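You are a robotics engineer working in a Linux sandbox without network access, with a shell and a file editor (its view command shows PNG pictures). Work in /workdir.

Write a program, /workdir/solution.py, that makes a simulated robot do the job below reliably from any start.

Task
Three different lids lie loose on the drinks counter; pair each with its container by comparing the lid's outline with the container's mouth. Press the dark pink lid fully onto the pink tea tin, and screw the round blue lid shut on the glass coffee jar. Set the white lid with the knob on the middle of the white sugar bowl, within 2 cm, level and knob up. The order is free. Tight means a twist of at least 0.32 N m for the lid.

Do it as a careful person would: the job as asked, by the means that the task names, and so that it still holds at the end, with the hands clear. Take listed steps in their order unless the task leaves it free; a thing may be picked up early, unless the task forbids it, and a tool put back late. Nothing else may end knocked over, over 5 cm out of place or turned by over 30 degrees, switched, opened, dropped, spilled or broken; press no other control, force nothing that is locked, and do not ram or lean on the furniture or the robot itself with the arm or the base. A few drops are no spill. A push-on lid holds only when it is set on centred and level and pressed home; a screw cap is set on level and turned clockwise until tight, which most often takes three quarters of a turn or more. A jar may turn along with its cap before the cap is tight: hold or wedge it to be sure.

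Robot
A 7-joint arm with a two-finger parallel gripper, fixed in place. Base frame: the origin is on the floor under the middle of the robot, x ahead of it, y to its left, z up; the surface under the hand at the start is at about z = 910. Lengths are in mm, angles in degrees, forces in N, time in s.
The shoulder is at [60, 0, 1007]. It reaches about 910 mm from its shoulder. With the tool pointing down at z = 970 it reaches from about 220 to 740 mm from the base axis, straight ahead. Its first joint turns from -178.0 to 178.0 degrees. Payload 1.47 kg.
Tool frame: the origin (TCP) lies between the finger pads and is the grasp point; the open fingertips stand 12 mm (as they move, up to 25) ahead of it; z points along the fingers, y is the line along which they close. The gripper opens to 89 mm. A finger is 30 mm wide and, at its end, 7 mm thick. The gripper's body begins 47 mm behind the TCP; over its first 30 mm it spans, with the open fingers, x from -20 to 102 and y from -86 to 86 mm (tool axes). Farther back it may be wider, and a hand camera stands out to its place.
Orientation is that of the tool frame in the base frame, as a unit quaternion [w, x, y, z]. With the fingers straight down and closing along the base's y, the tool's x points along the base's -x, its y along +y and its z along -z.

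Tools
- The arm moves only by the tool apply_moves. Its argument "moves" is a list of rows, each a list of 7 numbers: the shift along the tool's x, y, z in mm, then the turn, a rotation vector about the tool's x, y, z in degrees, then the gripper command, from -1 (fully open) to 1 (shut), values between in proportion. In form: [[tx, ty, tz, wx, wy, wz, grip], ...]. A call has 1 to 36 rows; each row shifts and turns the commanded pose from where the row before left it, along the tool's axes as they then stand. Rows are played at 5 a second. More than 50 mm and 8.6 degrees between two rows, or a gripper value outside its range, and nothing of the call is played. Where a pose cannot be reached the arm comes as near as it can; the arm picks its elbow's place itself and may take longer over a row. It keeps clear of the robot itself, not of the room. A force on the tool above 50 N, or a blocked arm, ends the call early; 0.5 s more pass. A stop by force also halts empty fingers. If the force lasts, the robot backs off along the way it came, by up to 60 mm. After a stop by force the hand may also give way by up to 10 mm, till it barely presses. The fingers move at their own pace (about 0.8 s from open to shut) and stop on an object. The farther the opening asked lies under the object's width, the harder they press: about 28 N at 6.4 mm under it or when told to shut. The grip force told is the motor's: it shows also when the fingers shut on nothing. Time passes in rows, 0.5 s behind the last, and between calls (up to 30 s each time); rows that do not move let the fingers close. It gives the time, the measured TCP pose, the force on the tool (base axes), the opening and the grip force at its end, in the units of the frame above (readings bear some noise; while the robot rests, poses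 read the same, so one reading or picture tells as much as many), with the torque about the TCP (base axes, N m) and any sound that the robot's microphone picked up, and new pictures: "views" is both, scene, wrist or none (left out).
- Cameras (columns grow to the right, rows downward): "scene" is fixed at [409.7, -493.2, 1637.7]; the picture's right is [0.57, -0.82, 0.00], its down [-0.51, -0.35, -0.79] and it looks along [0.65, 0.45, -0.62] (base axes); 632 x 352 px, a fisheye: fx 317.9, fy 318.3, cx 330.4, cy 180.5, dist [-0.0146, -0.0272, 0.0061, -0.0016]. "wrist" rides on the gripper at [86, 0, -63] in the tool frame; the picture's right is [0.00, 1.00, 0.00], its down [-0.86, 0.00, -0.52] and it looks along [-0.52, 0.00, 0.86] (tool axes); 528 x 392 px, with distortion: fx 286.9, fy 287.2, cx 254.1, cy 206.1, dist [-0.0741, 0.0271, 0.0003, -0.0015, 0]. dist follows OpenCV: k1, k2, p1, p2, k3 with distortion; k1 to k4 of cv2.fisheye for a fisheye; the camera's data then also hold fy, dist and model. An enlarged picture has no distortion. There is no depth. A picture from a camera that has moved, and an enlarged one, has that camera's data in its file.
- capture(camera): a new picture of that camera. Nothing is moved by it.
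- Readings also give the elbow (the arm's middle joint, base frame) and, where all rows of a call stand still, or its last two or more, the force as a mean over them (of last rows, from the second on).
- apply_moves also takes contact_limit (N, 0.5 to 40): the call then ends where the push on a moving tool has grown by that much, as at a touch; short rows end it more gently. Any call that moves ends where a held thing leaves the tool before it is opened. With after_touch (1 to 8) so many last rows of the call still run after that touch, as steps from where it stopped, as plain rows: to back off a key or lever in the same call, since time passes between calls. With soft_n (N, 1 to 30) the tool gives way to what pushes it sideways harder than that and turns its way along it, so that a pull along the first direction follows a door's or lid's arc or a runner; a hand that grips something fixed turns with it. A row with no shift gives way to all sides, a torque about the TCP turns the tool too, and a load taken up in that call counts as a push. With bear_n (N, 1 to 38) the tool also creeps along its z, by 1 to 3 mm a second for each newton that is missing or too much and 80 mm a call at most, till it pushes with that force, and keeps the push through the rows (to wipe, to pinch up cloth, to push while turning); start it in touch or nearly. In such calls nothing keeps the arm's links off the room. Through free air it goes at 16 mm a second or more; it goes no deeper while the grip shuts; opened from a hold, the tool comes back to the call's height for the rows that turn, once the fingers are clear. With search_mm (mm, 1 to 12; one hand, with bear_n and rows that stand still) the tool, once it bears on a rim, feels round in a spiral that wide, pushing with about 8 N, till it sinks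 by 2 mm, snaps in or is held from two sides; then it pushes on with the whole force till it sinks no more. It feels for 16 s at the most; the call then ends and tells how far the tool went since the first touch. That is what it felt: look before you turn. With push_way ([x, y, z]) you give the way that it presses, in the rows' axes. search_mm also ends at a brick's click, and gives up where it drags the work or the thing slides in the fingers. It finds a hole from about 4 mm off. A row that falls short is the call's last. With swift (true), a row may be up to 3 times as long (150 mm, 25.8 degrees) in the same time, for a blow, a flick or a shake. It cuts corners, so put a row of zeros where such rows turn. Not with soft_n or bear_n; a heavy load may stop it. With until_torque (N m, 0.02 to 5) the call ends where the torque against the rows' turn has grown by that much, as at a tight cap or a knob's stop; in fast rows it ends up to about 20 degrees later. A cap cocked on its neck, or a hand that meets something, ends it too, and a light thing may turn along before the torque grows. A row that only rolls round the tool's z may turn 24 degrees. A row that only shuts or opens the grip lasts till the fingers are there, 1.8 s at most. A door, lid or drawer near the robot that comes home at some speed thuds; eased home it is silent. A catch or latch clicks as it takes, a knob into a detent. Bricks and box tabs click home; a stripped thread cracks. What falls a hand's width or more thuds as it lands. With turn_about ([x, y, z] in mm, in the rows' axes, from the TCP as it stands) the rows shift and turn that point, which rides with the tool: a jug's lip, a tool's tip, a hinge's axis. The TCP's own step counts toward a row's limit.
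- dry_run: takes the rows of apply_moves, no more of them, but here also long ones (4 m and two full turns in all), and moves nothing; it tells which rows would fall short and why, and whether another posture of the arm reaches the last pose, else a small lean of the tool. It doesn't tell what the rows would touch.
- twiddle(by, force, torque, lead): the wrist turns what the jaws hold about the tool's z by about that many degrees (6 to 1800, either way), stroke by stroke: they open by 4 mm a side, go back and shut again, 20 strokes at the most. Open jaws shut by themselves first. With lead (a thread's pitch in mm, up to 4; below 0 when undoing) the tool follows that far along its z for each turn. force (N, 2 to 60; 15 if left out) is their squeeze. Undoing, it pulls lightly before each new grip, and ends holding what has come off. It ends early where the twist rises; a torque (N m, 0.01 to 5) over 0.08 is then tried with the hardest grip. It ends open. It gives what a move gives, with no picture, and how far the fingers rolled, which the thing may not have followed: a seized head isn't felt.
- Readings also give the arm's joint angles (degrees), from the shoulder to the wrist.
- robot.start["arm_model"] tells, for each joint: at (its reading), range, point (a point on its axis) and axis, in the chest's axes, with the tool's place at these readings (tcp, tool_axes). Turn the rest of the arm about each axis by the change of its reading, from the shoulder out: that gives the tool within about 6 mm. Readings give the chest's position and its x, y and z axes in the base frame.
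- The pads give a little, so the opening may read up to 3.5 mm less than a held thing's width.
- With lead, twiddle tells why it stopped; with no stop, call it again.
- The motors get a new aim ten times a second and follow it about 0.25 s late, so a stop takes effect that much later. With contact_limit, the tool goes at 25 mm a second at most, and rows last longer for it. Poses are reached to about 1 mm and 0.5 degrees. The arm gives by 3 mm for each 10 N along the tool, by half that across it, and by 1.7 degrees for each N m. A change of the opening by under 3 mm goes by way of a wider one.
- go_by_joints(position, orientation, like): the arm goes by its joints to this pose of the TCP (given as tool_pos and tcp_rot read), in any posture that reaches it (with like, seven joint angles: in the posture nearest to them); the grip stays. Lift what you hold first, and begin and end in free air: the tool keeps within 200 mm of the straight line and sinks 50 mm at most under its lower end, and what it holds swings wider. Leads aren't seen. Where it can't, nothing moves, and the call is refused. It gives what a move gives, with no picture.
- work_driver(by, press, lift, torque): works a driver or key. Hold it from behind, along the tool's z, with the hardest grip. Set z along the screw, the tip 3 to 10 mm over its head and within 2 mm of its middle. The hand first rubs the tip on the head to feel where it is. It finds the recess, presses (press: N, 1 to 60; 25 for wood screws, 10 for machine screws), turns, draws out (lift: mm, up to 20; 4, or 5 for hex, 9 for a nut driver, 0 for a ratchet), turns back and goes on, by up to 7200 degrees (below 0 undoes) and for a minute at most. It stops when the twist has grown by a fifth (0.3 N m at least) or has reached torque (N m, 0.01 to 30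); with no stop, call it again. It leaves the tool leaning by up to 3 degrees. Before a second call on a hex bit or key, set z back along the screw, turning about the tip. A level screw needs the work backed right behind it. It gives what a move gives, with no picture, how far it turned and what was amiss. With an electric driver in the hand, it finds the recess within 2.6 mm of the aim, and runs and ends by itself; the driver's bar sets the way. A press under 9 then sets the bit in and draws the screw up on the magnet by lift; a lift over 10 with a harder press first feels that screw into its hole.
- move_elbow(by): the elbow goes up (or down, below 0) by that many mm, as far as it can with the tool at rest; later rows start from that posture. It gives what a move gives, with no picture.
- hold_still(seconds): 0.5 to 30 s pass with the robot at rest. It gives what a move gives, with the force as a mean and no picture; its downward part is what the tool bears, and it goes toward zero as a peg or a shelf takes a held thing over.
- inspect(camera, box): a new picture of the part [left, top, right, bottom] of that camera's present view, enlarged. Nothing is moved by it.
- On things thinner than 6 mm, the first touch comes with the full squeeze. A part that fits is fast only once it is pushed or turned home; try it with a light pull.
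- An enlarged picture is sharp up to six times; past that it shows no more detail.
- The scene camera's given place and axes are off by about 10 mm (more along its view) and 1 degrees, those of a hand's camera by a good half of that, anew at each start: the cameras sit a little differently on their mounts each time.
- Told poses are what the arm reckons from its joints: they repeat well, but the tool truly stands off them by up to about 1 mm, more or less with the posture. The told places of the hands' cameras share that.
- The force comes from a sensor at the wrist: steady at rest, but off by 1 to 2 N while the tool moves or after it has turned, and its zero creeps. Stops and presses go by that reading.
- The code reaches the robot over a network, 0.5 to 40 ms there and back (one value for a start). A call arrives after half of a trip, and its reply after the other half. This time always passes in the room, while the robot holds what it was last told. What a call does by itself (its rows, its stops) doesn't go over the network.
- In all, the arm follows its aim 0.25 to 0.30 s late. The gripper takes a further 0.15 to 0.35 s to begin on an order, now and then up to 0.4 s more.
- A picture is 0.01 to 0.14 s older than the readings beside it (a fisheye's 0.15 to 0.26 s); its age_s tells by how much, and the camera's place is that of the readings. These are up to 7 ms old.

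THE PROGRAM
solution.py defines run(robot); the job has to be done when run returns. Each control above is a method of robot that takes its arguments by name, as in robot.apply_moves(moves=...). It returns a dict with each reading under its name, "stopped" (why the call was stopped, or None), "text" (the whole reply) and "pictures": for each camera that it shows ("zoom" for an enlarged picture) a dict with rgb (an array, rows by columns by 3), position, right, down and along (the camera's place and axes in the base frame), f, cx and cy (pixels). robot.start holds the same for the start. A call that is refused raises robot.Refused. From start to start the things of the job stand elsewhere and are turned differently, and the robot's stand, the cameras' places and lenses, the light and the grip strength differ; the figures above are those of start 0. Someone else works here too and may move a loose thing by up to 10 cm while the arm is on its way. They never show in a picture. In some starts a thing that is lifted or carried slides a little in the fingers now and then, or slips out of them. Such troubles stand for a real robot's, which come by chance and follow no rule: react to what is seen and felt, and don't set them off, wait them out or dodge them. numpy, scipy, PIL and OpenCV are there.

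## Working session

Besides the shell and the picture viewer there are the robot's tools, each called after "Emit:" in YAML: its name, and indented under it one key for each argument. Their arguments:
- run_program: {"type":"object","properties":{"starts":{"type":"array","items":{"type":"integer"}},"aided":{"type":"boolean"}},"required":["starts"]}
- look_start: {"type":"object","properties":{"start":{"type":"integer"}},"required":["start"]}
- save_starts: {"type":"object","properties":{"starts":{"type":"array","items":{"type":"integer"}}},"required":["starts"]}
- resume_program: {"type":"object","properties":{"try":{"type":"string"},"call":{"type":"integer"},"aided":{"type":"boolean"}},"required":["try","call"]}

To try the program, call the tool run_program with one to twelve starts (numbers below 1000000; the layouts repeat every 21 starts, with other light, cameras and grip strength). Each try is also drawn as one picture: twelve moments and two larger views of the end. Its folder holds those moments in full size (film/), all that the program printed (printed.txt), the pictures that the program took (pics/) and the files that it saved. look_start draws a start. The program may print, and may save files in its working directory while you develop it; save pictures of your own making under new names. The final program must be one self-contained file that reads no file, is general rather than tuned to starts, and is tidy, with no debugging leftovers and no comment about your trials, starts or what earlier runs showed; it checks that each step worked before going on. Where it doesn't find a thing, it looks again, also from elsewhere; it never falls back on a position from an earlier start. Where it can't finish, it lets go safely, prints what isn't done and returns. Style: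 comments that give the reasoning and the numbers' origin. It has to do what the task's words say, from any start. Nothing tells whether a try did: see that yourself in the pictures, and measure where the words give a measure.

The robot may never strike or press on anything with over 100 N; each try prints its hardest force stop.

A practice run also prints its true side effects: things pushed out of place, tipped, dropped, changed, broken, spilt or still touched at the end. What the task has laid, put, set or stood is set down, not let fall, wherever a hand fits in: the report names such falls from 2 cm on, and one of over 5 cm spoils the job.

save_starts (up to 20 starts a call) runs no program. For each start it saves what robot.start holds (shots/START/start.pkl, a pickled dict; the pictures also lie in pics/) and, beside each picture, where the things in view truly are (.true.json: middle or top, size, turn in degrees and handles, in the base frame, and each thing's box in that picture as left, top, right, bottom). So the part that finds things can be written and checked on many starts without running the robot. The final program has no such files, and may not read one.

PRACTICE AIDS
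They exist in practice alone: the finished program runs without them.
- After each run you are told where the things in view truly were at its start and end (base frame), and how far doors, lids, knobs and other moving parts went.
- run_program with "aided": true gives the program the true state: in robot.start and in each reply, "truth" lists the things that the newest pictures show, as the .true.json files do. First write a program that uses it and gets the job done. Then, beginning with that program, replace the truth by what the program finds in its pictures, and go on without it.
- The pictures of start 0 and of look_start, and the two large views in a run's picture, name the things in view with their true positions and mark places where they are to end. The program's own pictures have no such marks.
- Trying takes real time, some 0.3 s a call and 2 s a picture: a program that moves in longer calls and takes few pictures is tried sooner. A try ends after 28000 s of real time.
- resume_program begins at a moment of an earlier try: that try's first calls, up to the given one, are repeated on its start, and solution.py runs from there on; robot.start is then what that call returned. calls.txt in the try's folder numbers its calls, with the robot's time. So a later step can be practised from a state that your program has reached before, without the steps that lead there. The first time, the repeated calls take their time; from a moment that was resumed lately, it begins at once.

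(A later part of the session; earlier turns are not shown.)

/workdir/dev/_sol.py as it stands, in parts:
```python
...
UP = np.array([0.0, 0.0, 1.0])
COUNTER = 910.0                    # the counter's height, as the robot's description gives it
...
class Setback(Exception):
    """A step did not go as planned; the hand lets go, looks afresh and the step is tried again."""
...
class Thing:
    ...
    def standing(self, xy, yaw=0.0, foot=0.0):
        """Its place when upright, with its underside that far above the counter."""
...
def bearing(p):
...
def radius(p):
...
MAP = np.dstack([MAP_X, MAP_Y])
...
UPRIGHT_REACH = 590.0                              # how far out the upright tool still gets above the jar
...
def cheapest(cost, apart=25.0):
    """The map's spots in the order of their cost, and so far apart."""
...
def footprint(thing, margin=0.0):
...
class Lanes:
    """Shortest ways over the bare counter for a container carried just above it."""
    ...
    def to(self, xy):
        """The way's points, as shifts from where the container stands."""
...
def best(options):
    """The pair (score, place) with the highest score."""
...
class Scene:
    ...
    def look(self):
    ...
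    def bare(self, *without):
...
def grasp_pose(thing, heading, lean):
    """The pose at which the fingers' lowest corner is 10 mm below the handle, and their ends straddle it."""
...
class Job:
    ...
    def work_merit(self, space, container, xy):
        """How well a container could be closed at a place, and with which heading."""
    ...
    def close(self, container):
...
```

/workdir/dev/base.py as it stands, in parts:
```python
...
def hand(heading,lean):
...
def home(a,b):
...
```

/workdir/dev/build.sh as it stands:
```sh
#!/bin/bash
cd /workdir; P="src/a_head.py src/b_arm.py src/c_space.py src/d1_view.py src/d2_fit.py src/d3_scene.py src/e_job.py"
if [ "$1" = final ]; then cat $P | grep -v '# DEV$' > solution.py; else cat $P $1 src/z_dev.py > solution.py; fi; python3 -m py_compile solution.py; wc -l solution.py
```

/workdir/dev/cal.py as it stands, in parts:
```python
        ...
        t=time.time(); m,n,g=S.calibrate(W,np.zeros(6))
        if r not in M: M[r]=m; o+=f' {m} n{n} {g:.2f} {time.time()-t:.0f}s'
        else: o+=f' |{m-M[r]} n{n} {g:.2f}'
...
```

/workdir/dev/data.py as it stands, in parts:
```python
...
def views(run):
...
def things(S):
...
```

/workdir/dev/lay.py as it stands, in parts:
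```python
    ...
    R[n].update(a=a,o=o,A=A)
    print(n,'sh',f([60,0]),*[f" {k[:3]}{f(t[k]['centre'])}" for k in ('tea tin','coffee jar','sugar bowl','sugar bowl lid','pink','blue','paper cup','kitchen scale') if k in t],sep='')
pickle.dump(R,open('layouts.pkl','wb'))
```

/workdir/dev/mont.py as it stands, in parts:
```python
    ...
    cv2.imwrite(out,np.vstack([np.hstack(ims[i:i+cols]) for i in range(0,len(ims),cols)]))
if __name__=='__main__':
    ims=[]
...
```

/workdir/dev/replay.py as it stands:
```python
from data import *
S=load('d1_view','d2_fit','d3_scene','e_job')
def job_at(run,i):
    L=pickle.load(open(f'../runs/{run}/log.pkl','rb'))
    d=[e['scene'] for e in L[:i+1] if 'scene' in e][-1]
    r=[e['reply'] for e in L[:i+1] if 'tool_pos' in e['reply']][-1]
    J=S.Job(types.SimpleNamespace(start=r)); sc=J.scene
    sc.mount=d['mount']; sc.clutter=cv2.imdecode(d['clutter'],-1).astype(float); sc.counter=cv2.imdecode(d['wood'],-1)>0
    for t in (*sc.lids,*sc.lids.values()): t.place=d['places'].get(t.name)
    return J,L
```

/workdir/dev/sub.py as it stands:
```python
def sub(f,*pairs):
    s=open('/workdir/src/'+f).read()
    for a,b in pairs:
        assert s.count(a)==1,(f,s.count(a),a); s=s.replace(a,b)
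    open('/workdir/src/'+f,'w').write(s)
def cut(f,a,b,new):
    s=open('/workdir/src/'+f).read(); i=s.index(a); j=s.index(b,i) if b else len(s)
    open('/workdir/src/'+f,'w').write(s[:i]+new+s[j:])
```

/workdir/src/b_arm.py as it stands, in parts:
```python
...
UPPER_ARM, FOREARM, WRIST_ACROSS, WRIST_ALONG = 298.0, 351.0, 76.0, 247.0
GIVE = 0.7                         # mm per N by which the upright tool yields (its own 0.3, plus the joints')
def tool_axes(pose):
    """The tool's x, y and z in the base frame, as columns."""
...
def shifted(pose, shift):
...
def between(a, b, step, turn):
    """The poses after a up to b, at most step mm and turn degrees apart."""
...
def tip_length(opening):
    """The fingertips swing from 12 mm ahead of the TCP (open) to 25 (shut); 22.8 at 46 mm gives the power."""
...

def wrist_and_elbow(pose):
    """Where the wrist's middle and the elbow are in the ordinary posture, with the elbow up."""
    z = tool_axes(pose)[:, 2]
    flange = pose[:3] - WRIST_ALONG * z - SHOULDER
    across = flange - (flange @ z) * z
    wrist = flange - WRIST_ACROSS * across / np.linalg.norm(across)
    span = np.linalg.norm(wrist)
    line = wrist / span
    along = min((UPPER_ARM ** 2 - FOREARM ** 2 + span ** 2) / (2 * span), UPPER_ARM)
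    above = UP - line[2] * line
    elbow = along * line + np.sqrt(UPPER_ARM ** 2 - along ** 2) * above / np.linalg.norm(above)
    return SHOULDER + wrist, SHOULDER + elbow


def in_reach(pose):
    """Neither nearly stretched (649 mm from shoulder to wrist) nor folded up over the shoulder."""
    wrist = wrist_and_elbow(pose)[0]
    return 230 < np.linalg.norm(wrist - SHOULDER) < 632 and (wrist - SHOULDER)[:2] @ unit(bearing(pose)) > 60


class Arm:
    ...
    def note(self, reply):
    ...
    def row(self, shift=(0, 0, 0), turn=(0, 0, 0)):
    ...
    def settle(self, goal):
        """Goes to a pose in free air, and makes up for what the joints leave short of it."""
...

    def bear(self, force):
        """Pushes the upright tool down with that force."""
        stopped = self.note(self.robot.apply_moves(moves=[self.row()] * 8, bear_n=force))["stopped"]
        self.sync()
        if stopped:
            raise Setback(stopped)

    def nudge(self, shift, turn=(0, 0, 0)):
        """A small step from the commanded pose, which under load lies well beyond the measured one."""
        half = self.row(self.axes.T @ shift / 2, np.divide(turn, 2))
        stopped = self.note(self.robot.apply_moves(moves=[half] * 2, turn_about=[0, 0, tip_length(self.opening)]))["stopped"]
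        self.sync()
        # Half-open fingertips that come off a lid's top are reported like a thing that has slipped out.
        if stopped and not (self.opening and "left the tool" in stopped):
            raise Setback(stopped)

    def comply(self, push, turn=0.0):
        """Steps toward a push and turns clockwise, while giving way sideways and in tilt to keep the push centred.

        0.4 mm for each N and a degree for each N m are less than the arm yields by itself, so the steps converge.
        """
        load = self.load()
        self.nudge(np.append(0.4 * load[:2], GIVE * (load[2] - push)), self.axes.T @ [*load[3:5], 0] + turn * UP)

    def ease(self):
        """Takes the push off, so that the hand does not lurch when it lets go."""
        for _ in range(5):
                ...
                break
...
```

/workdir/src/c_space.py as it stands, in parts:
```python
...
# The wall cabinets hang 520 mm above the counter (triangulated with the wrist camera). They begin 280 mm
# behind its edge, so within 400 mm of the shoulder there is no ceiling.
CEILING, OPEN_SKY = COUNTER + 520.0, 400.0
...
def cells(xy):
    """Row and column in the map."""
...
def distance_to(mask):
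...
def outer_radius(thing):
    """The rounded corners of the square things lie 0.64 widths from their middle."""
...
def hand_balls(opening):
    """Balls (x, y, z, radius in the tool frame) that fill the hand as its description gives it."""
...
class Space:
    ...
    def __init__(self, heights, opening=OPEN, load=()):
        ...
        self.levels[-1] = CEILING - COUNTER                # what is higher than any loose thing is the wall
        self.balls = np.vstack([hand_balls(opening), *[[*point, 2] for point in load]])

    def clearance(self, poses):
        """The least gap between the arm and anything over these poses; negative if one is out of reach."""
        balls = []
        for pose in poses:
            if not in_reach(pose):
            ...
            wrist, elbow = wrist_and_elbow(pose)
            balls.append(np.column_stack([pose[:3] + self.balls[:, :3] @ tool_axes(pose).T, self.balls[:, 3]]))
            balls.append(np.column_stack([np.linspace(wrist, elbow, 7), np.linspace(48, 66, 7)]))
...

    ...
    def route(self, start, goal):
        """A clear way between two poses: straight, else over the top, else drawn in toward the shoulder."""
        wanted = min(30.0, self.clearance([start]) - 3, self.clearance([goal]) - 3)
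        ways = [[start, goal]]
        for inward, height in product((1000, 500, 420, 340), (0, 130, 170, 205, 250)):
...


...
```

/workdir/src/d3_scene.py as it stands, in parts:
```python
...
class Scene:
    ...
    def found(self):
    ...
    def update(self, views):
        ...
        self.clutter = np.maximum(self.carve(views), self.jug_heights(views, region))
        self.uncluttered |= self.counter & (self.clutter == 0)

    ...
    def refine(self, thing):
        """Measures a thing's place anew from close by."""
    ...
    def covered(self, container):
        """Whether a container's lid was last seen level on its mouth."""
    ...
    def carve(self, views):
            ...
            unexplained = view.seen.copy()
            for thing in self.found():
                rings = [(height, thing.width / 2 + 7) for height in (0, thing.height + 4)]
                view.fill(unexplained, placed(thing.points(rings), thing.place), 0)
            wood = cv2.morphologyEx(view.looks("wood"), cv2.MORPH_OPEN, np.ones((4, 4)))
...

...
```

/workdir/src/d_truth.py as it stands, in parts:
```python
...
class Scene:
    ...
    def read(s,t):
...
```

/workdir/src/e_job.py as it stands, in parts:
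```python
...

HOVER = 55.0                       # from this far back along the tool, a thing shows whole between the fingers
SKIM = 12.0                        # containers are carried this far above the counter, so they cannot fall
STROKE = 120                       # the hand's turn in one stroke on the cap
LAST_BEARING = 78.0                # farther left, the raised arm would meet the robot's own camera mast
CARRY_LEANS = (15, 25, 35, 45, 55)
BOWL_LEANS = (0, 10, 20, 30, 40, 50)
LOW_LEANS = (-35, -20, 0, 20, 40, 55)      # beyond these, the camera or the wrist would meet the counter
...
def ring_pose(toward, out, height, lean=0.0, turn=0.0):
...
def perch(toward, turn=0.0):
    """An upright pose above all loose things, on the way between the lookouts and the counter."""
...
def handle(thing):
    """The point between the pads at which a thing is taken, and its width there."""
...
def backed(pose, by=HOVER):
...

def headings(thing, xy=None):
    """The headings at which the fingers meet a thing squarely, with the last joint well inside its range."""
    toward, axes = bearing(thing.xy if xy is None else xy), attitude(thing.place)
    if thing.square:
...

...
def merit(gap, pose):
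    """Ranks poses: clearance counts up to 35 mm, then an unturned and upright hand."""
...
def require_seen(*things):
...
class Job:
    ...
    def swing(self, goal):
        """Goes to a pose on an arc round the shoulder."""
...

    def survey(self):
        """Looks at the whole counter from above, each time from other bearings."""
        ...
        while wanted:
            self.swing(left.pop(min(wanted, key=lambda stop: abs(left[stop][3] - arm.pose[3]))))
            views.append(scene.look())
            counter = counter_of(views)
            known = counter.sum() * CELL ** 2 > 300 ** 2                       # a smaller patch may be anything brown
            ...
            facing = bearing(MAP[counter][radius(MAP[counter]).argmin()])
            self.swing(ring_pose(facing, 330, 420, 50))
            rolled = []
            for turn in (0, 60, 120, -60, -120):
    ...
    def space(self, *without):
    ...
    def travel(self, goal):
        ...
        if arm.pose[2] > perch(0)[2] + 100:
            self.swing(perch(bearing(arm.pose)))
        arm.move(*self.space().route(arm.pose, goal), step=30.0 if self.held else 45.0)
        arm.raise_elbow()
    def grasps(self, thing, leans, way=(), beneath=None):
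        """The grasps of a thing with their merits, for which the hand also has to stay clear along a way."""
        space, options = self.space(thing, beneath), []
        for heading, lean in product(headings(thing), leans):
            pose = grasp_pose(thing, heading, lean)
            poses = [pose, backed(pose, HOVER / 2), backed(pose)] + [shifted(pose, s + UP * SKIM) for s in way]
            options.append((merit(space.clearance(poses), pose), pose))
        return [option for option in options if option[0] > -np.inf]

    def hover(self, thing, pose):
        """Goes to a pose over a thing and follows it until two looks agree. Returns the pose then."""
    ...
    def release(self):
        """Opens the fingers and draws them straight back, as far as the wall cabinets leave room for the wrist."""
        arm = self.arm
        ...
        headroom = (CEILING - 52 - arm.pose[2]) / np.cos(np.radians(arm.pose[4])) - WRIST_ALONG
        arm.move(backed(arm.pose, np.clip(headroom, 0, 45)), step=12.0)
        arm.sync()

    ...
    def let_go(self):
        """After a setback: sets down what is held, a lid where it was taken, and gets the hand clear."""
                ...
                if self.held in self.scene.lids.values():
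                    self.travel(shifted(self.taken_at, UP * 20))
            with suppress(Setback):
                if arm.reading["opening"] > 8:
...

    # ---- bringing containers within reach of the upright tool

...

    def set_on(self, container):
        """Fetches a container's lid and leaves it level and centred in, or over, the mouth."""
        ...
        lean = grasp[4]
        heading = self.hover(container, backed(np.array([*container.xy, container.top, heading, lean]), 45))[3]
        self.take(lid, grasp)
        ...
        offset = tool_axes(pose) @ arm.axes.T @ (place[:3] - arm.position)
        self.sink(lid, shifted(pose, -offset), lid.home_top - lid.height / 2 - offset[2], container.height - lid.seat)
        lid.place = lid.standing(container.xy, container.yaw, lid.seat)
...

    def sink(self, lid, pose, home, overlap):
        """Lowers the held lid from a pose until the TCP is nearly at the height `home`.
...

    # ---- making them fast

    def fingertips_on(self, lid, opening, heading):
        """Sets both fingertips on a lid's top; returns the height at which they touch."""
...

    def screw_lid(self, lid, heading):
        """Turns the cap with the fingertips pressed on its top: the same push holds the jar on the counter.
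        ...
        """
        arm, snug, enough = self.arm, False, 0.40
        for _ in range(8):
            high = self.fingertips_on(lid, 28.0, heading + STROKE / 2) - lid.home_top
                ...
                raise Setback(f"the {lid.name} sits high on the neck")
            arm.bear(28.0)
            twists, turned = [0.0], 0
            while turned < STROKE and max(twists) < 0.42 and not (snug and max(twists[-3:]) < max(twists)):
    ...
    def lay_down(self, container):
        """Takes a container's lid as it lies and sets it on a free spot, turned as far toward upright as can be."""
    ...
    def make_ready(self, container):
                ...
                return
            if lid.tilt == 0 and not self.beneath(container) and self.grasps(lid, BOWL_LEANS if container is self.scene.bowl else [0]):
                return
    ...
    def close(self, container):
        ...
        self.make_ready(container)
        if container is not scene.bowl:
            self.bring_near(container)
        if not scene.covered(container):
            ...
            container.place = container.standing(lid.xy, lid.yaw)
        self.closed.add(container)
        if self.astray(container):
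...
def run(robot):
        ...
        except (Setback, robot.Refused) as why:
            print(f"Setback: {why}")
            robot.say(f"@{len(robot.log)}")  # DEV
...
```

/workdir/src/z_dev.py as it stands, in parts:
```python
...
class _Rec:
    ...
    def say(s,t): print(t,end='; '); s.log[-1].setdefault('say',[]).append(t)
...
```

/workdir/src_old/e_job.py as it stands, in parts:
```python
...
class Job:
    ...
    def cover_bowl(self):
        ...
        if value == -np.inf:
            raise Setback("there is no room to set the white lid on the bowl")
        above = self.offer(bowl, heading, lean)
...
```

```bash
cd /workdir/dev && cat > e2.py <<'E'
from sub import *
sub('b_arm.py',("< 632 and","< 636 and"))
sub('e_job.py',
("CARRY_LEANS = (15, 25, 35, 45, 55)","CARRY_LEANS = (5, 15, 25, 35, 45, 55, 65)"),
("HOVER = 55.0 ","HOVER = 45.0 "),
('''    def survey(self):''','''    def look_from(self, pose):
        """Takes a picture at a lookout, or from as near to it as the arm gets.

        The elbow sticks out behind the shoulder there. Where it would meet the robot's own camera mast, the
        hand goes farther out and lower, which draws the elbow in.
        """
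        for out in (0, 40, 80):
            with suppress(Setback):
                for toward in (bearing(self.arm.pose), bearing(pose))[out == 0:]:
                    self.swing(ring_pose(toward, radius(pose) + out, pose[2] - COUNTER - 1.2 * out, pose[4] - out / 8,
                                         pose[3] - bearing(pose)))
                break
        return self.scene.look()

    def survey(self):'''),
('''            self.swing(left.pop(min(wanted, key=lambda stop: abs(left[stop][3] - arm.pose[3]))))
            views.append(scene.look())
''','''            views.append(self.look_from(left.pop(min(wanted, key=lambda stop: abs(left[stop][3] - arm.pose[3])))))
'''),
('''            self.swing(ring_pose(facing, 330, 420, 50))
''','''            self.swing(perch(bearing(arm.pose)))
'''),
('''        space, options = self.space(thing, beneath), []
''','''        space, options = self.space(thing, beneath), []
'''),
('''            poses = [pose, backed(pose, HOVER / 2), backed(pose)] + [shifted(pose, s + UP * SKIM) for s in way]
            options.append((merit(space.clearance(poses), pose), pose))
''','''            gap = space.clearance([pose, backed(pose, HOVER / 2), backed(pose)])
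            if len(way) and gap > 0:
                gap = min(gap, space.clearance([shifted(pose, shift + UP * SKIM) for shift in way], handle(thing)[1]))
            options.append((merit(gap, pose), pose))
'''),
('''                    self.travel(shifted(self.taken_at, UP * 20))
''','''                    arm.move(shifted(arm.pose, UP * 20), step=7.0)
                    self.travel(shifted(self.taken_at, UP * 20))
'''))
cut('e_job.py','    def sink(self','    # ---- making them fast','''    def sink(self, container, pose, home):
        """Lowers the held lid from a pose until the TCP is nearly at the height `home`.

        There is only about 1 mm of play. Where a lid lands on the rim, a light push shows in the wrist's torque
        on which side it bears. A skirt has to go toward that side, the plug of the bowl's lid away from it.
        """
        arm, lid = self.arm, self.scene.lids[container]
        for _ in range(10):
            arm.settle(pose)
            arm.tare()
            for _ in range(3):
                high = self.lower(arm.pose[2] - home + 12) - home
                arm.robot.say(f"sink {lid.name} {high:.1f}")  # DEV
                if high < 0.55 * (container.height - lid.seat):
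                    return
                arm.nudge(-UP * GIVE * 7)
                load = arm.load()
                arm.robot.say(f"F{load[2]:.0f} cop{(1000 * load[[4, 3]] * [-1, 1] / max(load[2], 3)).round()}")  # DEV
                if load[2] > 3:                            # else it has slid off the rim, and can go on down
                    break
            side = np.array([-load[4], load[3], 0.0]) * (-1 if container is self.scene.bowl else 1)
            pose = shifted(pose, 0.8 * side / max(np.linalg.norm(side), 0.05))
            arm.ease()
        raise Setback(f"the {lid.name} does not find the mouth")

''')
sub('e_job.py',("self.sink(lid, shifted(pose, -offset), lid.home_top - lid.height / 2 - offset[2], container.height - lid.seat)","self.sink(container, shifted(pose, -offset), lid.home_top - lid.height / 2 - offset[2])"))
sub('c_space.py',
('''        self.balls = np.vstack([hand_balls(opening), *[[*point, 2] for point in load]])

    def clearance(self, poses):''','''        self.opening, self.load = opening, np.array([[*point, 2] for point in load]).reshape(-1, 4)

    def clearance(self, poses, opening=None):'''),
('''        balls = []
        for pose in poses:''','''        hand, balls = np.vstack([hand_balls(opening or self.opening), self.load]), []
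        for pose in poses:'''),
("pose[:3] + self.balls[:, :3] @ tool_axes(pose).T, self.balls[:, 3]]","pose[:3] + hand[:, :3] @ tool_axes(pose).T, hand[:, 3]]"),
('''        wanted = min(30.0, self.clearance([start]) - 3, self.clearance([goal]) - 3)
''','''        if self.clearance([start]) < 3:                    # out of a tight spot, the hand first rises
            for risen in (shifted(start, UP * rise) for rise in (15, 30, 45, 60)):
                if self.clearance([risen]) > 8:
                    return [risen] + self.route(risen, goal)
        wanted = min(30.0, self.clearance([start]) - 3, self.clearance([goal]) - 3)
'''))
E
python3 e2.py && ./build.sh && cat > plansim.py <<'E'
from replay import *
import sys,time,io,contextlib
R=pickle.load(open('layouts.pkl','rb'))
class FA(S.Arm):
    def put(s,p): s.pose=np.array(p,float); s.position=s.pose[:3].copy(); s.axes=s.aim_axes=S.tool_axes(s.pose); s.reading['opening']=s.w
    def move(s,*goals,step=40,rest=1,touch=None):
        for g in goals:
            for p in S.between(s.pose,g,20,6.5):
                w=S.wrist_and_elbow(p)[0]
                if np.linalg.norm(w-S.SHOULDER)>642: raise S.Setback('OUT OF REACH '+sys._getframe(1).f_code.co_name)
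                s.put(p)
        return False
    def sync(s):
        if not hasattr(s,'pose'): s.w=89; S.Arm0.sync(s)
    def raise_elbow(s): pass
    def tare(s): pass
    def ease(s): pass
    def load(s): return np.array([0,0,-5,0,0,0])
    def grip(s,o): s.opening=o; s.w=s.reading['opening']=o or s.expect; return s.w
S.Arm0=S.Arm; S.Arm=FA
class FJ(S.Job):
    def __init__(s,robot):
        super().__init__(robot); sc=s.scene; d=robot.d; robot.job=s
        sc.clutter=cv2.imdecode(d['clutter'],-1).astype(float); sc.counter=cv2.imdecode(d['wood'],-1)>0
        for t in (*sc.lids,*sc.lids.values()): t.place=robot.places[t.name].copy()
        sc.refine=lambda t:None; sc.in_hand=lambda c,e:e
    def survey(s): s.travel(S.perch(min(S.bearing(s.arm.pose),78))); s.arm.put(S.perch(s.arm.robot.a+np.random.choice([-45,30])))
    def examine(s,c): pass
    def take(s,t,p): s.arm.expect=S.handle(t)[1]; super().take(t,p); print(f'[{t.name[:6]} {p[3]-S.bearing(p):.0f}/{p[4]:.0f}]',end='')
    def lower(s,depth,force=3): s.arm.put([*s.arm.pose[:2],s.taken_at[2] if s.held else s.arm.pose[2]-10,*s.arm.pose[3:]]); return s.arm.pose[2]
    def sink(s,c,pose,home): s.arm.move(pose); s.arm.put([*pose[:2],home,*pose[3:]])
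    def press_lid(s,lid,h): s.fingertips_on(lid,50,h); s.release()
    def screw_lid(s,lid,h): s.fingertips_on(lid,28,h+60); s.release()
S.Job=FJ
def scene(seed):
    n=seed%21; r=R[n]; P={k:v.copy() for k,v in r['scene']['places'].items()}; g=np.random.default_rng(seed)
    if seed>=21:
        T={t.name:t for t in things(S).values()}; free=S.distance_to(cv2.imdecode(r['scene']['clutter'],-1)>0)
        box={'tea tin':(-25,265,50,370),'coffee jar':(-10,335,185,505),'sugar bowl':(-160,140,230,540),'white lid':(-190,0,375,560)}
        while True:
            for k,b in box.items(): P[k][:2]=r['o']+r['A'].T@[g.uniform(*b[:2]),g.uniform(*b[2:])]
            P['tea tin'][3]=g.uniform(0,90)
            if all(np.linalg.norm(P[a][:2]-P[b][:2])>S.outer_radius(T[a])+S.outer_radius(T[b])+(10 if 'pink' in a+b else 26) for a,b in S.combinations(P,2)) and all(free[S.cells(P[k])]>S.outer_radius(T[k])+20 for k in box) and S.radius(P['coffee jar'])<815 and S.radius(P['tea tin'])<770: break
    return types.SimpleNamespace(start=dict(r['reply']),d=r['scene'],places=P,a=r['a'],Refused=KeyError,say=lambda t:None,log=[],tag=lambda *a:None)
if __name__=='__main__':
  S.ATTEMPTS=2
  for seed in eval(sys.argv[1]):
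    np.random.seed(seed); rb=scene(seed); t=time.time(); f=io.StringIO()
    with contextlib.redirect_stdout(f): S.run(rb)
    o=f.getvalue()
    if 'Setback' in o or len(sys.argv)>2: print(seed,f'{time.time()-t:.0f}s',o.replace('\n','; ').replace('Setback: ','!').replace('there is no ','no '),flush=True)
E
export OMP_NUM_THREADS=1; (timeout 550 python3 plansim.py "range(0,21,2)" v > a.txt 2>&1 & timeout 550 python3 plansim.py "range(1,21,2)" v > b.txt 2>&1; wait); cat a.txt b.txt
```

```text
1487 solution.py
0 8s [white  0/0][pink l -83/0][coffee -0/25][blue l 0/0][blue l 0/25]!the coffee jar's way back is blocked; !the coffee jar's way back is blocked; !the coffee jar's way back is blocked; !the coffee jar's way back is blocked; !the coffee jar's way back is blocked; Not done: the coffee jar is not back in its place; 
2 8s [white  0/0][pink l 6/0][coffee 0/35][blue l 0/0][blue l 0/35]
4 8s [white  0/10][tea ti 8/5][pink l 61/0][pink l -9/5][coffee 0/25][blue l 0/0][blue l 0/25]
6 8s [white  15/20][tea ti 41/35][pink l 7/0][coffee 0/25][blue l 60/0][blue l 0/25]!the coffee jar's way back is blocked; !the coffee jar's way back is blocked; !the coffee jar's way back is blocked; !the coffee jar's way back is blocked; !the coffee jar's way back is blocked; Not done: the coffee jar is not back in its place; 
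8 6s [white  0/0][pink l -83/0][coffee 0/25][blue l 0/0][blue l 0/25]
10 7s [white  0/0][pink l -151/0][coffee 0/25][blue l -30/0][blue l 0/25]
12 6s [white  -30/10][pink l 155/0][coffee 0/25][blue l -30/0][blue l 0/25]
14 20s [white  30/0]!no way to bring the tea tin within reach; [coffee 0/25][blue l -45/0][blue l 0/25]!no way to bring the tea tin within reach; Not done: the tea tin is not closed; 
16 12s [white  15/0][tea ti 16/15][pink l 7/0][pink l 8/5]!OUT OF REACH release; [coffee -0/25][blue l 120/0][blue l 0/25][pink l 16/20][pink l 0/0][pink l 0/0][pink l 0/0][pink l 0/0][pink l 0/0]!the pink lid does not come to lie upright; [tea ti 8/5]Not done: the tea tin is not closed; 
18 7s [white  0/0][tea ti -7/15][pink l -14/0][pink l -10/15][coffee 0/25][blue l -30/0][blue l 0/25]
20 7s [white  0/0][tea ti 50/35][pink l 14/0][pink l 26/35][coffee 15/55][blue l 0/0][blue l -0/55]
1 6s [white  -30/0][tea ti -18/25][pink l -146/0][pink l -23/25][blue l 0/0]
3 8s [white  0/10][tea ti -28/15][pink l -47/0][pink l -31/15][coffee 45/45][blue l 0/0][blue l 45/45]
5 5s !no clear way for the hand; [tea ti 6/25][pink l -47/0][pink l 2/25][blue l -45/0]!no clear way for the hand; Not done: the sugar bowl is not closed; 
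7 6s [white  15/0][pink l 42/0][coffee -0/25][blue l 0/0][blue l -0/25]
9 7s [white  30/0][tea ti 15/25][pink l -72/0][pink l 14/25][coffee 0/45][blue l -30/0][blue l 0/45]
11 8s [white  45/0][tea ti 64/25][pink l -156/0][pink l 51/25][coffee -0/65][blue l 0/0][blue l -0/45]
13 7s [white  -15/0][tea ti -31/5][pink l -71/0][pink l -31/5][coffee 0/35][blue l 0/0][blue l 0/35]
15 8s [white  0/20][tea ti 2/15][pink l 66/0][pink l 1/15][coffee -0/45][blue l 0/0][blue l 0/45]
17 6s [white  0/0][pink l 23/0][coffee 0/35][blue l 0/0][blue l 0/35]
19 7s [white  15/0][pink l -67/0][coffee 45/25][blue l -30/0][blue l 30/25]
```

```bash
cd /workdir/dev && cat > t1.py <<'E'
from plansim import *
import traceback
S.ATTEMPTS=1
for seed in (0,6):
    rb=scene(seed); S.run(rb); J=rb.job; sc=J.scene; c=sc.jar
    lanes=S.Lanes(c,sc.bare(c,sc.lids[c])); h=J.homes[c]
    print(h,c.xy,sc.tin.xy,lanes.gap[S.cells(h)],lanes.cost[S.cells(h)])
rb=scene(5); J=S.Job(rb); J.survey()
try: J.close(J.scene.bowl)
except S.Setback: print(traceback.format_exc()[-700:]); print(J.arm.pose,J.space().clearance([J.arm.pose]))
rb=scene(14); J=S.Job(rb); sc=J.scene; c=sc.tin; lanes=S.Lanes(c,sc.bare(c)); sp=J.space(c)
cost=lanes.cost+4*np.maximum(35-lanes.gap,0); cost[(S.radius(S.MAP)>575)|(S.radius(S.MAP)<380)]=np.inf
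for spot in S.islice(S.cheapest(cost),3):
    way=lanes.to(spot); print(spot,np.array(way)[:,:2].T.round(),J.work_merit(sp,c,spot))
    for h,l in ((28,55),(28,65),(-62,5),(-62,15),(118,25),(118,35)):
        p=S.grasp_pose(c,h,l); print(h,l,[round(sp.clearance([q])) for q in (p,S.backed(p))],[round(sp.clearance([S.shifted(p,s+S.UP*12)],73)) for s in way])
E
python3 t1.py
```

```text
[white  0/0][pink l -83/0][coffee -0/25][blue l 0/0][blue l 0/25]Setback: the coffee jar's way back is blocked
Not done: the coffee jar is not back in its place
[565.23 523.03] [525. 435.] [419.75 470.13] -40.0 inf
[white  15/20][tea ti 41/35][pink l 7/0][coffee 0/25][blue l 60/0][blue l 0/25]Setback: the coffee jar's way back is blocked
Not done: the coffee jar is not back in its place
[523.4  550.76] [430. 550.] [470. 400.] -40.0 inf
[white  60/0][450. 420.] [[  16.   31.   46.   51.   51.   51.   51.   51.   41.   26.   11.   -9.  -34.  -49.  -64.  -79.  -94. -114. -139. -154. -169. -184.]
 [   9.   24.   49.   69.   84.   99.  114.  129.  154.  174.  189.  204.  214.  214.  214.  214.  214.  209.  194.  179.  164.  134.]] (np.float64(23.837799760911363), np.float64(117.86698571902825))
28 55 [5, 24] [5, -6, -15, -15, -15, -23, -33, -36, -36, -36, -30, -14, -20, -20, -15, -9, 1, 16, 28, 34, 38, 45]
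28 65 [8, 25] [5, -9, -20, -20, -20, -26, -37, -42, -42, -42, -37, -15, -20, -20, -15, -6, 5, 20, 32, 34, 38, 45]
-62 5 [35, -100] [-100, -100, -100, -100, -100, -100, -100, -100, -100, -100, -100, -100, -100, -100, -100, -100, -100, -100, -4, -2, 6, 22]
-62 15 [20, 40] [-100, -100, -100, -100, -100, -100, -100, -100, -100, -100, -100, -100, -100, -100, -100, -100, -100, -100, -100, 16, 23, 35]
118 25 [24, -100] [-100, -100, -100, -100, -100, -100, -100, -100, -100, -100, -100, -100, -100, -100, -100, -100, -100, 15, 16, 17, 18, 5]
118 35 [43, -100] [-100, -100, -100, -100, -100, -100, -100, -100, -100, -100, -100, -100, -100, -100, -100, 1, 0, -2, -2, 0, 7, -2]
[450. 395.] [[  26.   41.   51.   51.   51.   51.   51.   46.   31.   16.    1.  -29.  -44.  -59.  -74.  -89. -104. -134. -149. -164. -179. -184. -184.]
 [  19.   39.   64.   79.   94.  109.  124.  144.  169.  184.  199.  214.  214.  214.  214.  214.  214.  199.  184.  169.  144.  124.  109.]] (np.float64(6.9413719762289015), np.float64(117.86698571902824))
28 55 [5, 24] [-4, -13, -15, -15, -20, -29, -34, -36, -36, -34, -21, -15, -20, -20, -13, -2, 9, 27, 32, 35, 41, 45, 46]
28 65 [8, 25] [-5, -15, -20, -20, -21, -35, -42, -42, -42, -42, -24, -20, -20, -15, -9, 1, 13, 31, 34, 35, 41, 45, 46]
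-62 5 [35, -100] [-100, -100, -100, -100, -100, -100, -100, -100, -100, -100, -100, -100, -100, -100, -100, -100, -100, -100, -4, 2, 15, 25, 23]
-62 15 [20, 40] [-100, -100, -100, -100, -100, -100, -100, -100, -100, -100, -100, -100, -100, -100, -100, -100, -100, -100, -100, 20, 30, 36, 31]
118 25 [24, -100] [-100, -100, -100, -100, -100, -100, -100, -100, -100, -100, -100, -100, -100, -100, -100, -100, 17, 16, 16, 19, 8, 1, -5]
118 35 [43, -100] [-100, -100, -100, -100, -100, -100, -100, -100, -100, -100, -100, -100, -100, -100, -100, 0, 0, -2, -2, 4, 1, -6, -10]
[430. 440.] [[  26.   41.   51.   51.   51.   51.   51.   46.   31.   16.    1.  -29.  -44.  -59.  -74.  -89. -104. -134. -154. -174. -204.]
 [  19.   39.   64.   79.   94.  109.  124.  144.  169.  184.  199.  214.  214.  214.  214.  214.  214.  199.  184.  169.  154.]] (np.float64(31.187720454484197), np.float64(27.86698571902827))
28 55 [5, 24] [-4, -13, -15, -15, -20, -29, -34, -36, -36, -34, -21, -15, -20, -20, -13, -2, 9, 27, 37, 44, 60]
28 65 [8, 25] [-5, -15, -20, -20, -21, -35, -42, -42, -42, -42, -24, -20, -20, -15, -9, 1, 13, 31, 37, 44, 46]
-62 5 [35, -100] [-100, -100, -100, -100, -100, -100, -100, -100, -100, -100, -100, -100, -100, -100, -100, -100, -100, -100, -2, 11, 33]
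-62 15 [20, 40] [-100, -100, -100, -100, -100, -100, -100, -100, -100, -100, -100, -100, -100, -100, -100, -100, -100, -100, 18, 28, 33]
118 25 [24, -100] [-100, -100, -100, -100, -100, -100, -100, -100, -100, -100, -100, -100, -100, -100, -100, -100, 17, 16, 19, 24, 33]
118 35 [43, -100] [-100, -100, -100, -100, -100, -100, -100, -100, -100, -100, -100, -100, -100, -100, -100, 0, 0, -2, 1, 11, 26]
```

```bash
cd /workdir && cp -r src src_v2 && cd dev && cat > e3.py <<'E'
from sub import *
cut('b_arm.py','    def bear(self','    def ease(self)','''    def nudge(self, shift, turn=(0, 0, 0)):
        """A small step from the commanded pose, which under load lies well beyond the measured one."""
        half, pivot = self.row(self.axes.T @ shift / 2, np.divide(turn, 2)), lowest_tip(self.opening, self.pose[4])
        stopped = self.note(self.robot.apply_moves(moves=[half] * 2, turn_about=pivot.tolist()))["stopped"]
        self.sync()
        # Half-open fingertips that come off a lid's top are reported like a thing that has slipped out.
        if stopped and not (self.opening and "left the tool" in stopped):
            raise Setback(stopped)

    def comply(self, push, turn=0.0):
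        """Steps toward a push and turns clockwise, while giving way sideways and in tilt to keep the push centred.

        0.4 mm for each N and a degree for each N m are less than the arm yields by itself, so the steps converge.
        """
        force, torque = np.split(self.load(), 2)
        torque -= np.cross(self.axes @ lowest_tip(self.opening, self.pose[4]) / 1000, force)
        self.nudge(np.append(0.4 * force[:2], GIVE * (force[2] - push)), self.axes.T @ [*torque[:2], 0] + turn * UP)

''')
sub('b_arm.py',('''def wrist_and_elbow(pose):''','''def lowest_tip(opening, lean):
    """Where the fingertips bear on a level face, in the tool frame: flat, or with a corner of their 30 mm width."""
    return np.array([-15.0 * (lean > 7), 0.0, tip_length(opening)])


def wrist_and_elbow(pose):'''))
cut('e_job.py','    # ---- bringing containers','    def set_on(self','''    # ---- bringing the jar within reach of the upright tool

    def screw_merit(self, space, xy):
        """How well the cap could be set on and turned with the jar at a place, and about which heading."""
        jar, options = self.scene.jar, []
        for heading in bearing(xy) + np.arange(-75, 76, 15):
            over = np.array([*xy, jar.top + 35, heading, 0.0])
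            strokes = [over + [0, 0, -20, turn, 0] for turn in range(-STROKE // 2, STROKE // 2 + 1, 15)]
            options.append((merit(space.clearance([shifted(over, UP * 15), shifted(over, -UP * 35), *strokes]), over), heading))
        return max(options)

    def carry(self, container, way):
        """Moves a container along a way just above the counter: by its rim, or by its lid once that is on."""
        arm, lid = self.arm, self.scene.lids[container]
        part = lid if self.scene.covered(container) else container
        # Where no one grasp serves the whole way, it goes as far as one does; the rest follows with a new grasp.
        while len(way) > 1 and not self.grasps(part, CARRY_LEANS, way, container):
            way = way[:-1]
        goal = container.xy + way[-1][:2]
        self.take(part, best(self.grasps(part, CARRY_LEANS, way, container))[1])
        self.held = container
        self.homes.setdefault(container, part.xy)
        lifted = shifted(arm.pose, UP * SKIM)
        arm.move(lifted, step=4.0)
        if arm.load()[2] > -1.2:                           # the tin weighs 2.5 N, the jar 5
            raise Setback(f"the {container.name} did not come up with the hand")
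        way = way[:-1] + [np.append(goal - part.xy, 0.0)]
        if arm.move(*[shifted(lifted, shift) for shift in way], step=10.0, touch=5.0):
            raise Setback(f"the {container.name} touched something on its way")
        self.lower(SKIM + 12)
        part.place = shifted(part.place, np.append(arm.position[:2] - lifted[:2], 0.0))
        self.release()
        self.scene.refine(part)
        container.place = container.standing(part.xy, part.yaw)

    def way_nearer(self):
        """The best of the shortest ways for the jar to a place where its cap can be turned."""
        jar, cap = self.scene.jar, self.scene.lids[self.scene.jar]
        space, lanes = self.space(jar, cap), Lanes(jar, self.scene.bare(jar))
        # Keep room round the jar, and leave room for the hand that is to take its cap.
        cost = lanes.cost + 4 * np.maximum(35 - lanes.gap, 0) + np.maximum(150 - np.linalg.norm(MAP - cap.xy, axis=-1), 0)
        cost[(radius(MAP) > UPRIGHT_REACH - 15) | (radius(MAP) < 380)] = np.inf
        options = []
        for spot in islice(cheapest(cost), 40):
            way, work = lanes.to(spot), self.screw_merit(space, spot)[0]
            grasps = self.grasps(jar, CARRY_LEANS, way) if work > 8 else []
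            if grasps:
                options.append((work + best(grasps)[0] - cost[cells(spot)] / 5, way))
            if len(options) == 8:
                break
        return best(options)[1]

    def bring_near(self, jar):
        """Makes sure that the upright tool can work on the jar."""
        if self.screw_merit(self.space(jar, self.scene.lids[jar]), jar.xy)[0] > 5 and radius(jar.xy) < UPRIGHT_REACH + 8:
            return
        if self.scene.covered(jar):
            self.lay_down(jar)                             # a loose cap is in the way of the grip on the rim
        way = self.way_nearer()
        if way is None:
            raise Setback(f"there is no way to bring the {jar.name} within reach")
        self.carry(jar, way)

    def put_back(self, container):
        """Returns a container to where it stood, or as near to that as there is room."""
        require_seen(container)
        lanes = Lanes(container, self.scene.bare(container, self.scene.lids[container]))
        off = np.linalg.norm(MAP - self.homes[container], axis=-1)
        spot = next(cheapest(off + 1.5 * np.maximum(20 - lanes.gap, 0) + 0.03 * lanes.cost))
        if np.linalg.norm(spot - container.xy) < 10:
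            raise Setback(f"the {container.name}'s way back is blocked")
        self.carry(container, lanes.to(spot))

    # ---- setting the lids on

    def approach(self, container):
        """The grasp of a container's lid, and the heading with which it is then set on.

        A far container is reached by leaning the hand, and so that the lid stays level, it is taken with that lean.
        """
        lid = self.scene.lids[container]
        space, options = self.space(container, lid), [(-np.inf, (None, None))]
        for lean in LID_LEANS:
            value, grasp = best(self.grasps(lid, [lean]))
            for heading in headings(container) if grasp is not None else ():
                over = np.array([*container.xy, grasp[2] - lid.foot + container.height + 22, heading, lean])
                gap = space.clearance([over, shifted(over, -UP * 35), backed(over, 15)])
                options.append((value + merit(gap, over), (grasp, heading)))
        return best(options)[1]

''')
cut('e_job.py','    def fingertips_on(self','    def screw_lid','''    def fingertips_on(self, lid, opening, heading, lean=0.0):
        """Sets both fingertips on a lid's top; returns by how much that stands higher than when it is home."""
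        arm = self.arm
        over = tips_over(lid, opening, heading, lean)
        arm.settle(over)
        arm.grip(opening)
        arm.tare()
        return self.lower(20) - over[2] + 10 + lid.top - lid.home_top

    def press_lid(self, tin):
        """Presses the lid home with the fingertips. It snaps as it goes in, by about 1.3 mm and at under 30 N."""
        arm, lid = self.arm, self.scene.lids[tin]
        space = self.space(tin, lid)
        poses = [tips_over(lid, 44.0, heading, lean) for heading, lean in product(headings(lid), LID_LEANS)]
        value, pose = best((merit(space.clearance([shifted(p, -UP * 14), backed(p, 20)]), p), p) for p in poses)
        if value == -np.inf:
            raise Setback(f"there is no room to press the {lid.name}")
        pose = self.hover(lid, backed(pose, 10))
        for force in (30.0, 38.0, 38.0):
            high = self.fingertips_on(lid, 44.0, *pose[3:])
            if high > 7:
                raise Setback(f"the {lid.name} sits high on the rim")
            for push in (12.0, 22.0, force, force, force):
                arm.comply(push)
                arm.robot.say(f"{arm.load()[:3].round().astype(int)}{arm.heard}")  # DEV
            arm.robot.say(f"press {high:.1f} {pose[3] - bearing(pose):.0f}/{pose[4]:.0f}")  # DEV
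            self.release()
            self.scene.refine(lid)
            if "snap" in arm.heard:
                return
        if high > 2:
            raise Setback(f"the {lid.name} does not go home")

''')
sub('e_job.py',
("def screw_lid(self, lid, heading):","def screw_lid(self, jar):"),
('''        arm, snug, enough = self.arm, False, 0.40
''','''        arm, lid, snug, enough = self.arm, self.scene.lids[jar], False, 0.40
        heading = self.screw_merit(self.space(jar, lid), jar.xy)[1]
        self.hover(lid, np.array([*lid.xy, lid.top + 42, heading, 0.0]))
'''),
("            arm.bear(28.0)\n","            arm.comply(14.0)\n            arm.comply(28.0)\n"),
("BOWL_LEANS = ","LID_LEANS = "),
("self.grasps(lid, BOWL_LEANS if container is self.scene.bowl else [0])","self.grasps(lid, LID_LEANS)"),
('''def headings(thing, xy=None):''','''def tips_over(lid, opening, heading, lean):
    """The pose with the fingertips 10 mm above a lid's middle."""
    pose = np.array([*lid.xy, lid.top + 10, heading, lean])
    return shifted(pose, -tool_axes(pose) @ lowest_tip(opening, lean))


def headings(thing):'''),("bearing(thing.xy if xy is None else xy)","bearing(thing.xy)"),
('''as far as the wall cabinets leave room for the wrist."""''','''as far as the arm reaches under the wall cabinets."""'''),
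('''        arm.move(backed(arm.pose, np.clip(headroom, 0, 45)), step=12.0)
''','''        by = max((by for by in range(5, 46, 5) if by <= headroom and in_reach(backed(arm.pose, by - 5))), default=0)
        arm.move(backed(arm.pose, by), step=12.0)
'''))
cut('e_job.py','''        if container is not scene.bowl:
            self.bring_near''','        self.closed.add(container)','''        if container is scene.jar:
            self.bring_near(container)
        if not scene.covered(container):
            self.set_on(container)
        if container is scene.bowl:
            scene.refine(lid)
        else:
            (self.press_lid if container is scene.tin else self.screw_lid)(container)
            container.place = container.standing(lid.xy, lid.yaw)
''')
sub('d3_scene.py',('''        self.uncluttered |=''','''        for thing in self.found():
            self.clutter[footprint(thing, 8)] = 0
        self.uncluttered |='''))
E
python3 e3.py && ./build.sh && python3 - <<'E'
s=open('plansim.py').read()
s=s[:s.index("    def press_lid(s")]+s[s.index("S.Job=FJ"):]
s=s.replace("    def ease(s): pass\n","    def ease(s): pass\n    def comply(s,*a): s.heard='snap'\n").replace("[0,0,-5,0,0,0]","[0,0,-5,0,0,.5]")
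s=s.replace("        sc.refine=","        for t in sc.found(): sc.clutter[S.footprint(t,8)]=0\n        sc.refine=")
s=s.replace("    def examine(s,c): pass\n","    def examine(s,c): pass\n    def let_go(s):\n        import traceback; print('<'+'/'.join(f.name for f in traceback.extract_tb(sys.exc_info()[2])[1:])+'>',end=''); super().let_go()\n")
open('plansim.py','w').write(s)
E
cat > ps.sh <<'E'
#!/bin/bash
cd /workdir/dev; export OMP_NUM_THREADS=1; (timeout 570 python3 plansim.py "list($1)[0::2]" $2 > a.txt 2>&1 & timeout 570 python3 plansim.py "list($1)[1::2]" $2 > b.txt 2>&1; wait); cat a.txt b.txt | cut -c1-330
E
chmod +x ps.sh; ./ps.sh "range(21)" v
```

```text
1503 solution.py
0 8s [white  0/0][pink l 97/20][coffee -0/25][blue l -76/40][blue l 0/25]!the coffee jar's way back is blocked; <put_back>!the coffee jar's way back is blocked; <put_back>!the coffee jar's way back is blocked; <put_back>!the coffee jar's way back is blocked; <put_back>!the coffee jar's way back is blocked; <put_back>Not done: th
2 7s [white  0/0][pink l 6/0][coffee 0/35][blue l 76/40][blue l 0/35]
4 6s [white  0/10][pink l 61/10][coffee 0/25][blue l 0/40][blue l 0/25]
6 7s [white  15/20][pink l 7/0][coffee 0/25][blue l 76/40][blue l 15/25]!the coffee jar's way back is blocked; <put_back>!the coffee jar's way back is blocked; <put_back>!the coffee jar's way back is blocked; <put_back>!the coffee jar's way back is blocked; <put_back>!the coffee jar's way back is blocked; <put_back>Not done: the
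8 7s [white  0/0][pink l -83/20][coffee 0/25][blue l -76/40][blue l 0/25]
10 7s [white  0/0][pink l 29/50][coffee 0/25][blue l -45/40][blue l 0/25]
12 8s [white  -30/10][pink l 155/0][coffee 0/25][blue l 0/40][blue l 0/25]
14 7s [white  30/0][pink l 13/0]!the pink lid had to be moved to where the hand has room; <close/set_on>[coffee 0/25][blue l -61/40][blue l 0/25][pink l 90/50]
/workdir/dev/_sol.py:148: RuntimeWarning: invalid value encountered in sqrt
  elbow = along * line + np.sqrt(UPPER_ARM ** 2 - along ** 2) * above / np.linalg.norm(above)
16 6s [white  15/0][pink l 7/10][coffee -0/25][blue l -76/40][blue l 0/25]
18 6s [white  0/0][pink l -14/20][coffee 0/25][blue l -0/30][blue l 0/25]
20 6s [white  0/0][pink l 14/20][coffee 15/55][blue l -61/40][blue l -0/55]
1 5s [white  -30/0][pink l 34/40][blue l 61/40]
3 7s [white  0/10][pink l 43/20][coffee 45/45][blue l -45/40][blue l 45/45]
5 5s !no clear way for the hand; <close/set_on/hover/travel/route>[pink l 43/30][blue l 76/40]!no clear way for the hand; <close/set_on/hover/travel/route>Not done: the sugar bowl is not closed; 
7 6s [white  15/0][pink l 42/0][coffee -0/25][blue l -60/40][blue l -0/25]
9 7s [white  30/0][pink l 18/30][coffee 0/45][blue l -45/40][blue l 0/45]
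11 6s [white  45/0][pink l 24/20][coffee -0/65][blue l -61/40][blue l -0/45]
13 7s [white  -15/0][pink l 19/10][coffee 0/35][blue l -60/40][blue l 0/35]
15 9s [white  0/20][pink l -24/10][coffee -0/45][blue l 0/40][blue l 0/45]
/workdir/dev/_sol.py:148: RuntimeWarning: invalid value encountered in sqrt
  elbow = along * line + np.sqrt(UPPER_ARM ** 2 - along ** 2) * above / np.linalg.norm(above)
17 6s [white  0/0][pink l 23/0][coffee 0/35][blue l -76/40][blue l 0/35]
19 6s [white  15/0][pink l 23/10][coffee 45/25][blue l 76/40][blue l 30/25]
```

```bash
cd /workdir/dev && cat > e4.py <<'E'
from sub import *
sub('b_arm.py',("along = min((UPPER_ARM ** 2 - FOREARM ** 2 + span ** 2) / (2 * span), UPPER_ARM)","along = np.clip((UPPER_ARM ** 2 - FOREARM ** 2 + span ** 2) / (2 * span), -UPPER_ARM, UPPER_ARM)"))
sub('e_job.py',('''                gap = space.clearance([over, shifted(over, -UP * 35), backed(over, 15)])
                options.append((value + merit(gap, over), (grasp, heading)))''','''                gap = space.clearance([over, shifted(over, -UP * 35), above(container, heading, lean)])
                options.append((value + merit(gap, over) - 0.6 * lean, (grasp, heading)))'''),
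("backed(np.array([*container.xy, container.top, heading, lean]), 45))[3]","above(container, heading, lean))[3]"),
("self.hover(lid, np.array([*lid.xy, lid.top + 42, heading, 0.0]))","self.hover(lid, above(jar, heading, 0.0))"),
('''def tips_over(''','''def above(thing, heading, lean):
    return backed(np.array([*thing.xy, thing.top, heading, lean]))


def tips_over('''))
E
python3 e4.py; cat > t1.py <<'E'
from plansim import *
import traceback
for seed in (0,6):
    rb=scene(seed); J=S.Job(rb); sc=J.scene; c=sc.jar; print(sc.counter[S.cells(c.xy)],sc.clutter[S.cells(c.xy)])
rb=scene(5); J=S.Job(rb); J.survey(); sp=J.space()
g,h=J.approach(J.scene.bowl); goal=S.above(J.scene.bowl,h,g[4]); print(goal,sp.clearance([goal]))
for a in range(-60,60,15): print(a,sp.clearance([S.perch(45+a)]))
E
python3 t1.py; python3 maps.py first 023 024 >/dev/null
```

```text
False 0.0
False 0.0
[ 380.76  274.69 1020.     10.58    0.  ] 28.376638536557273
-60 -8.399404767177117
-45 -8.399404767177117
-30 -8.399404767177117
-15 -8.399404767177117
0 -8.399404767177082
15 -12.0
30 -8.399404767177117
45 -8.399404767177117
```

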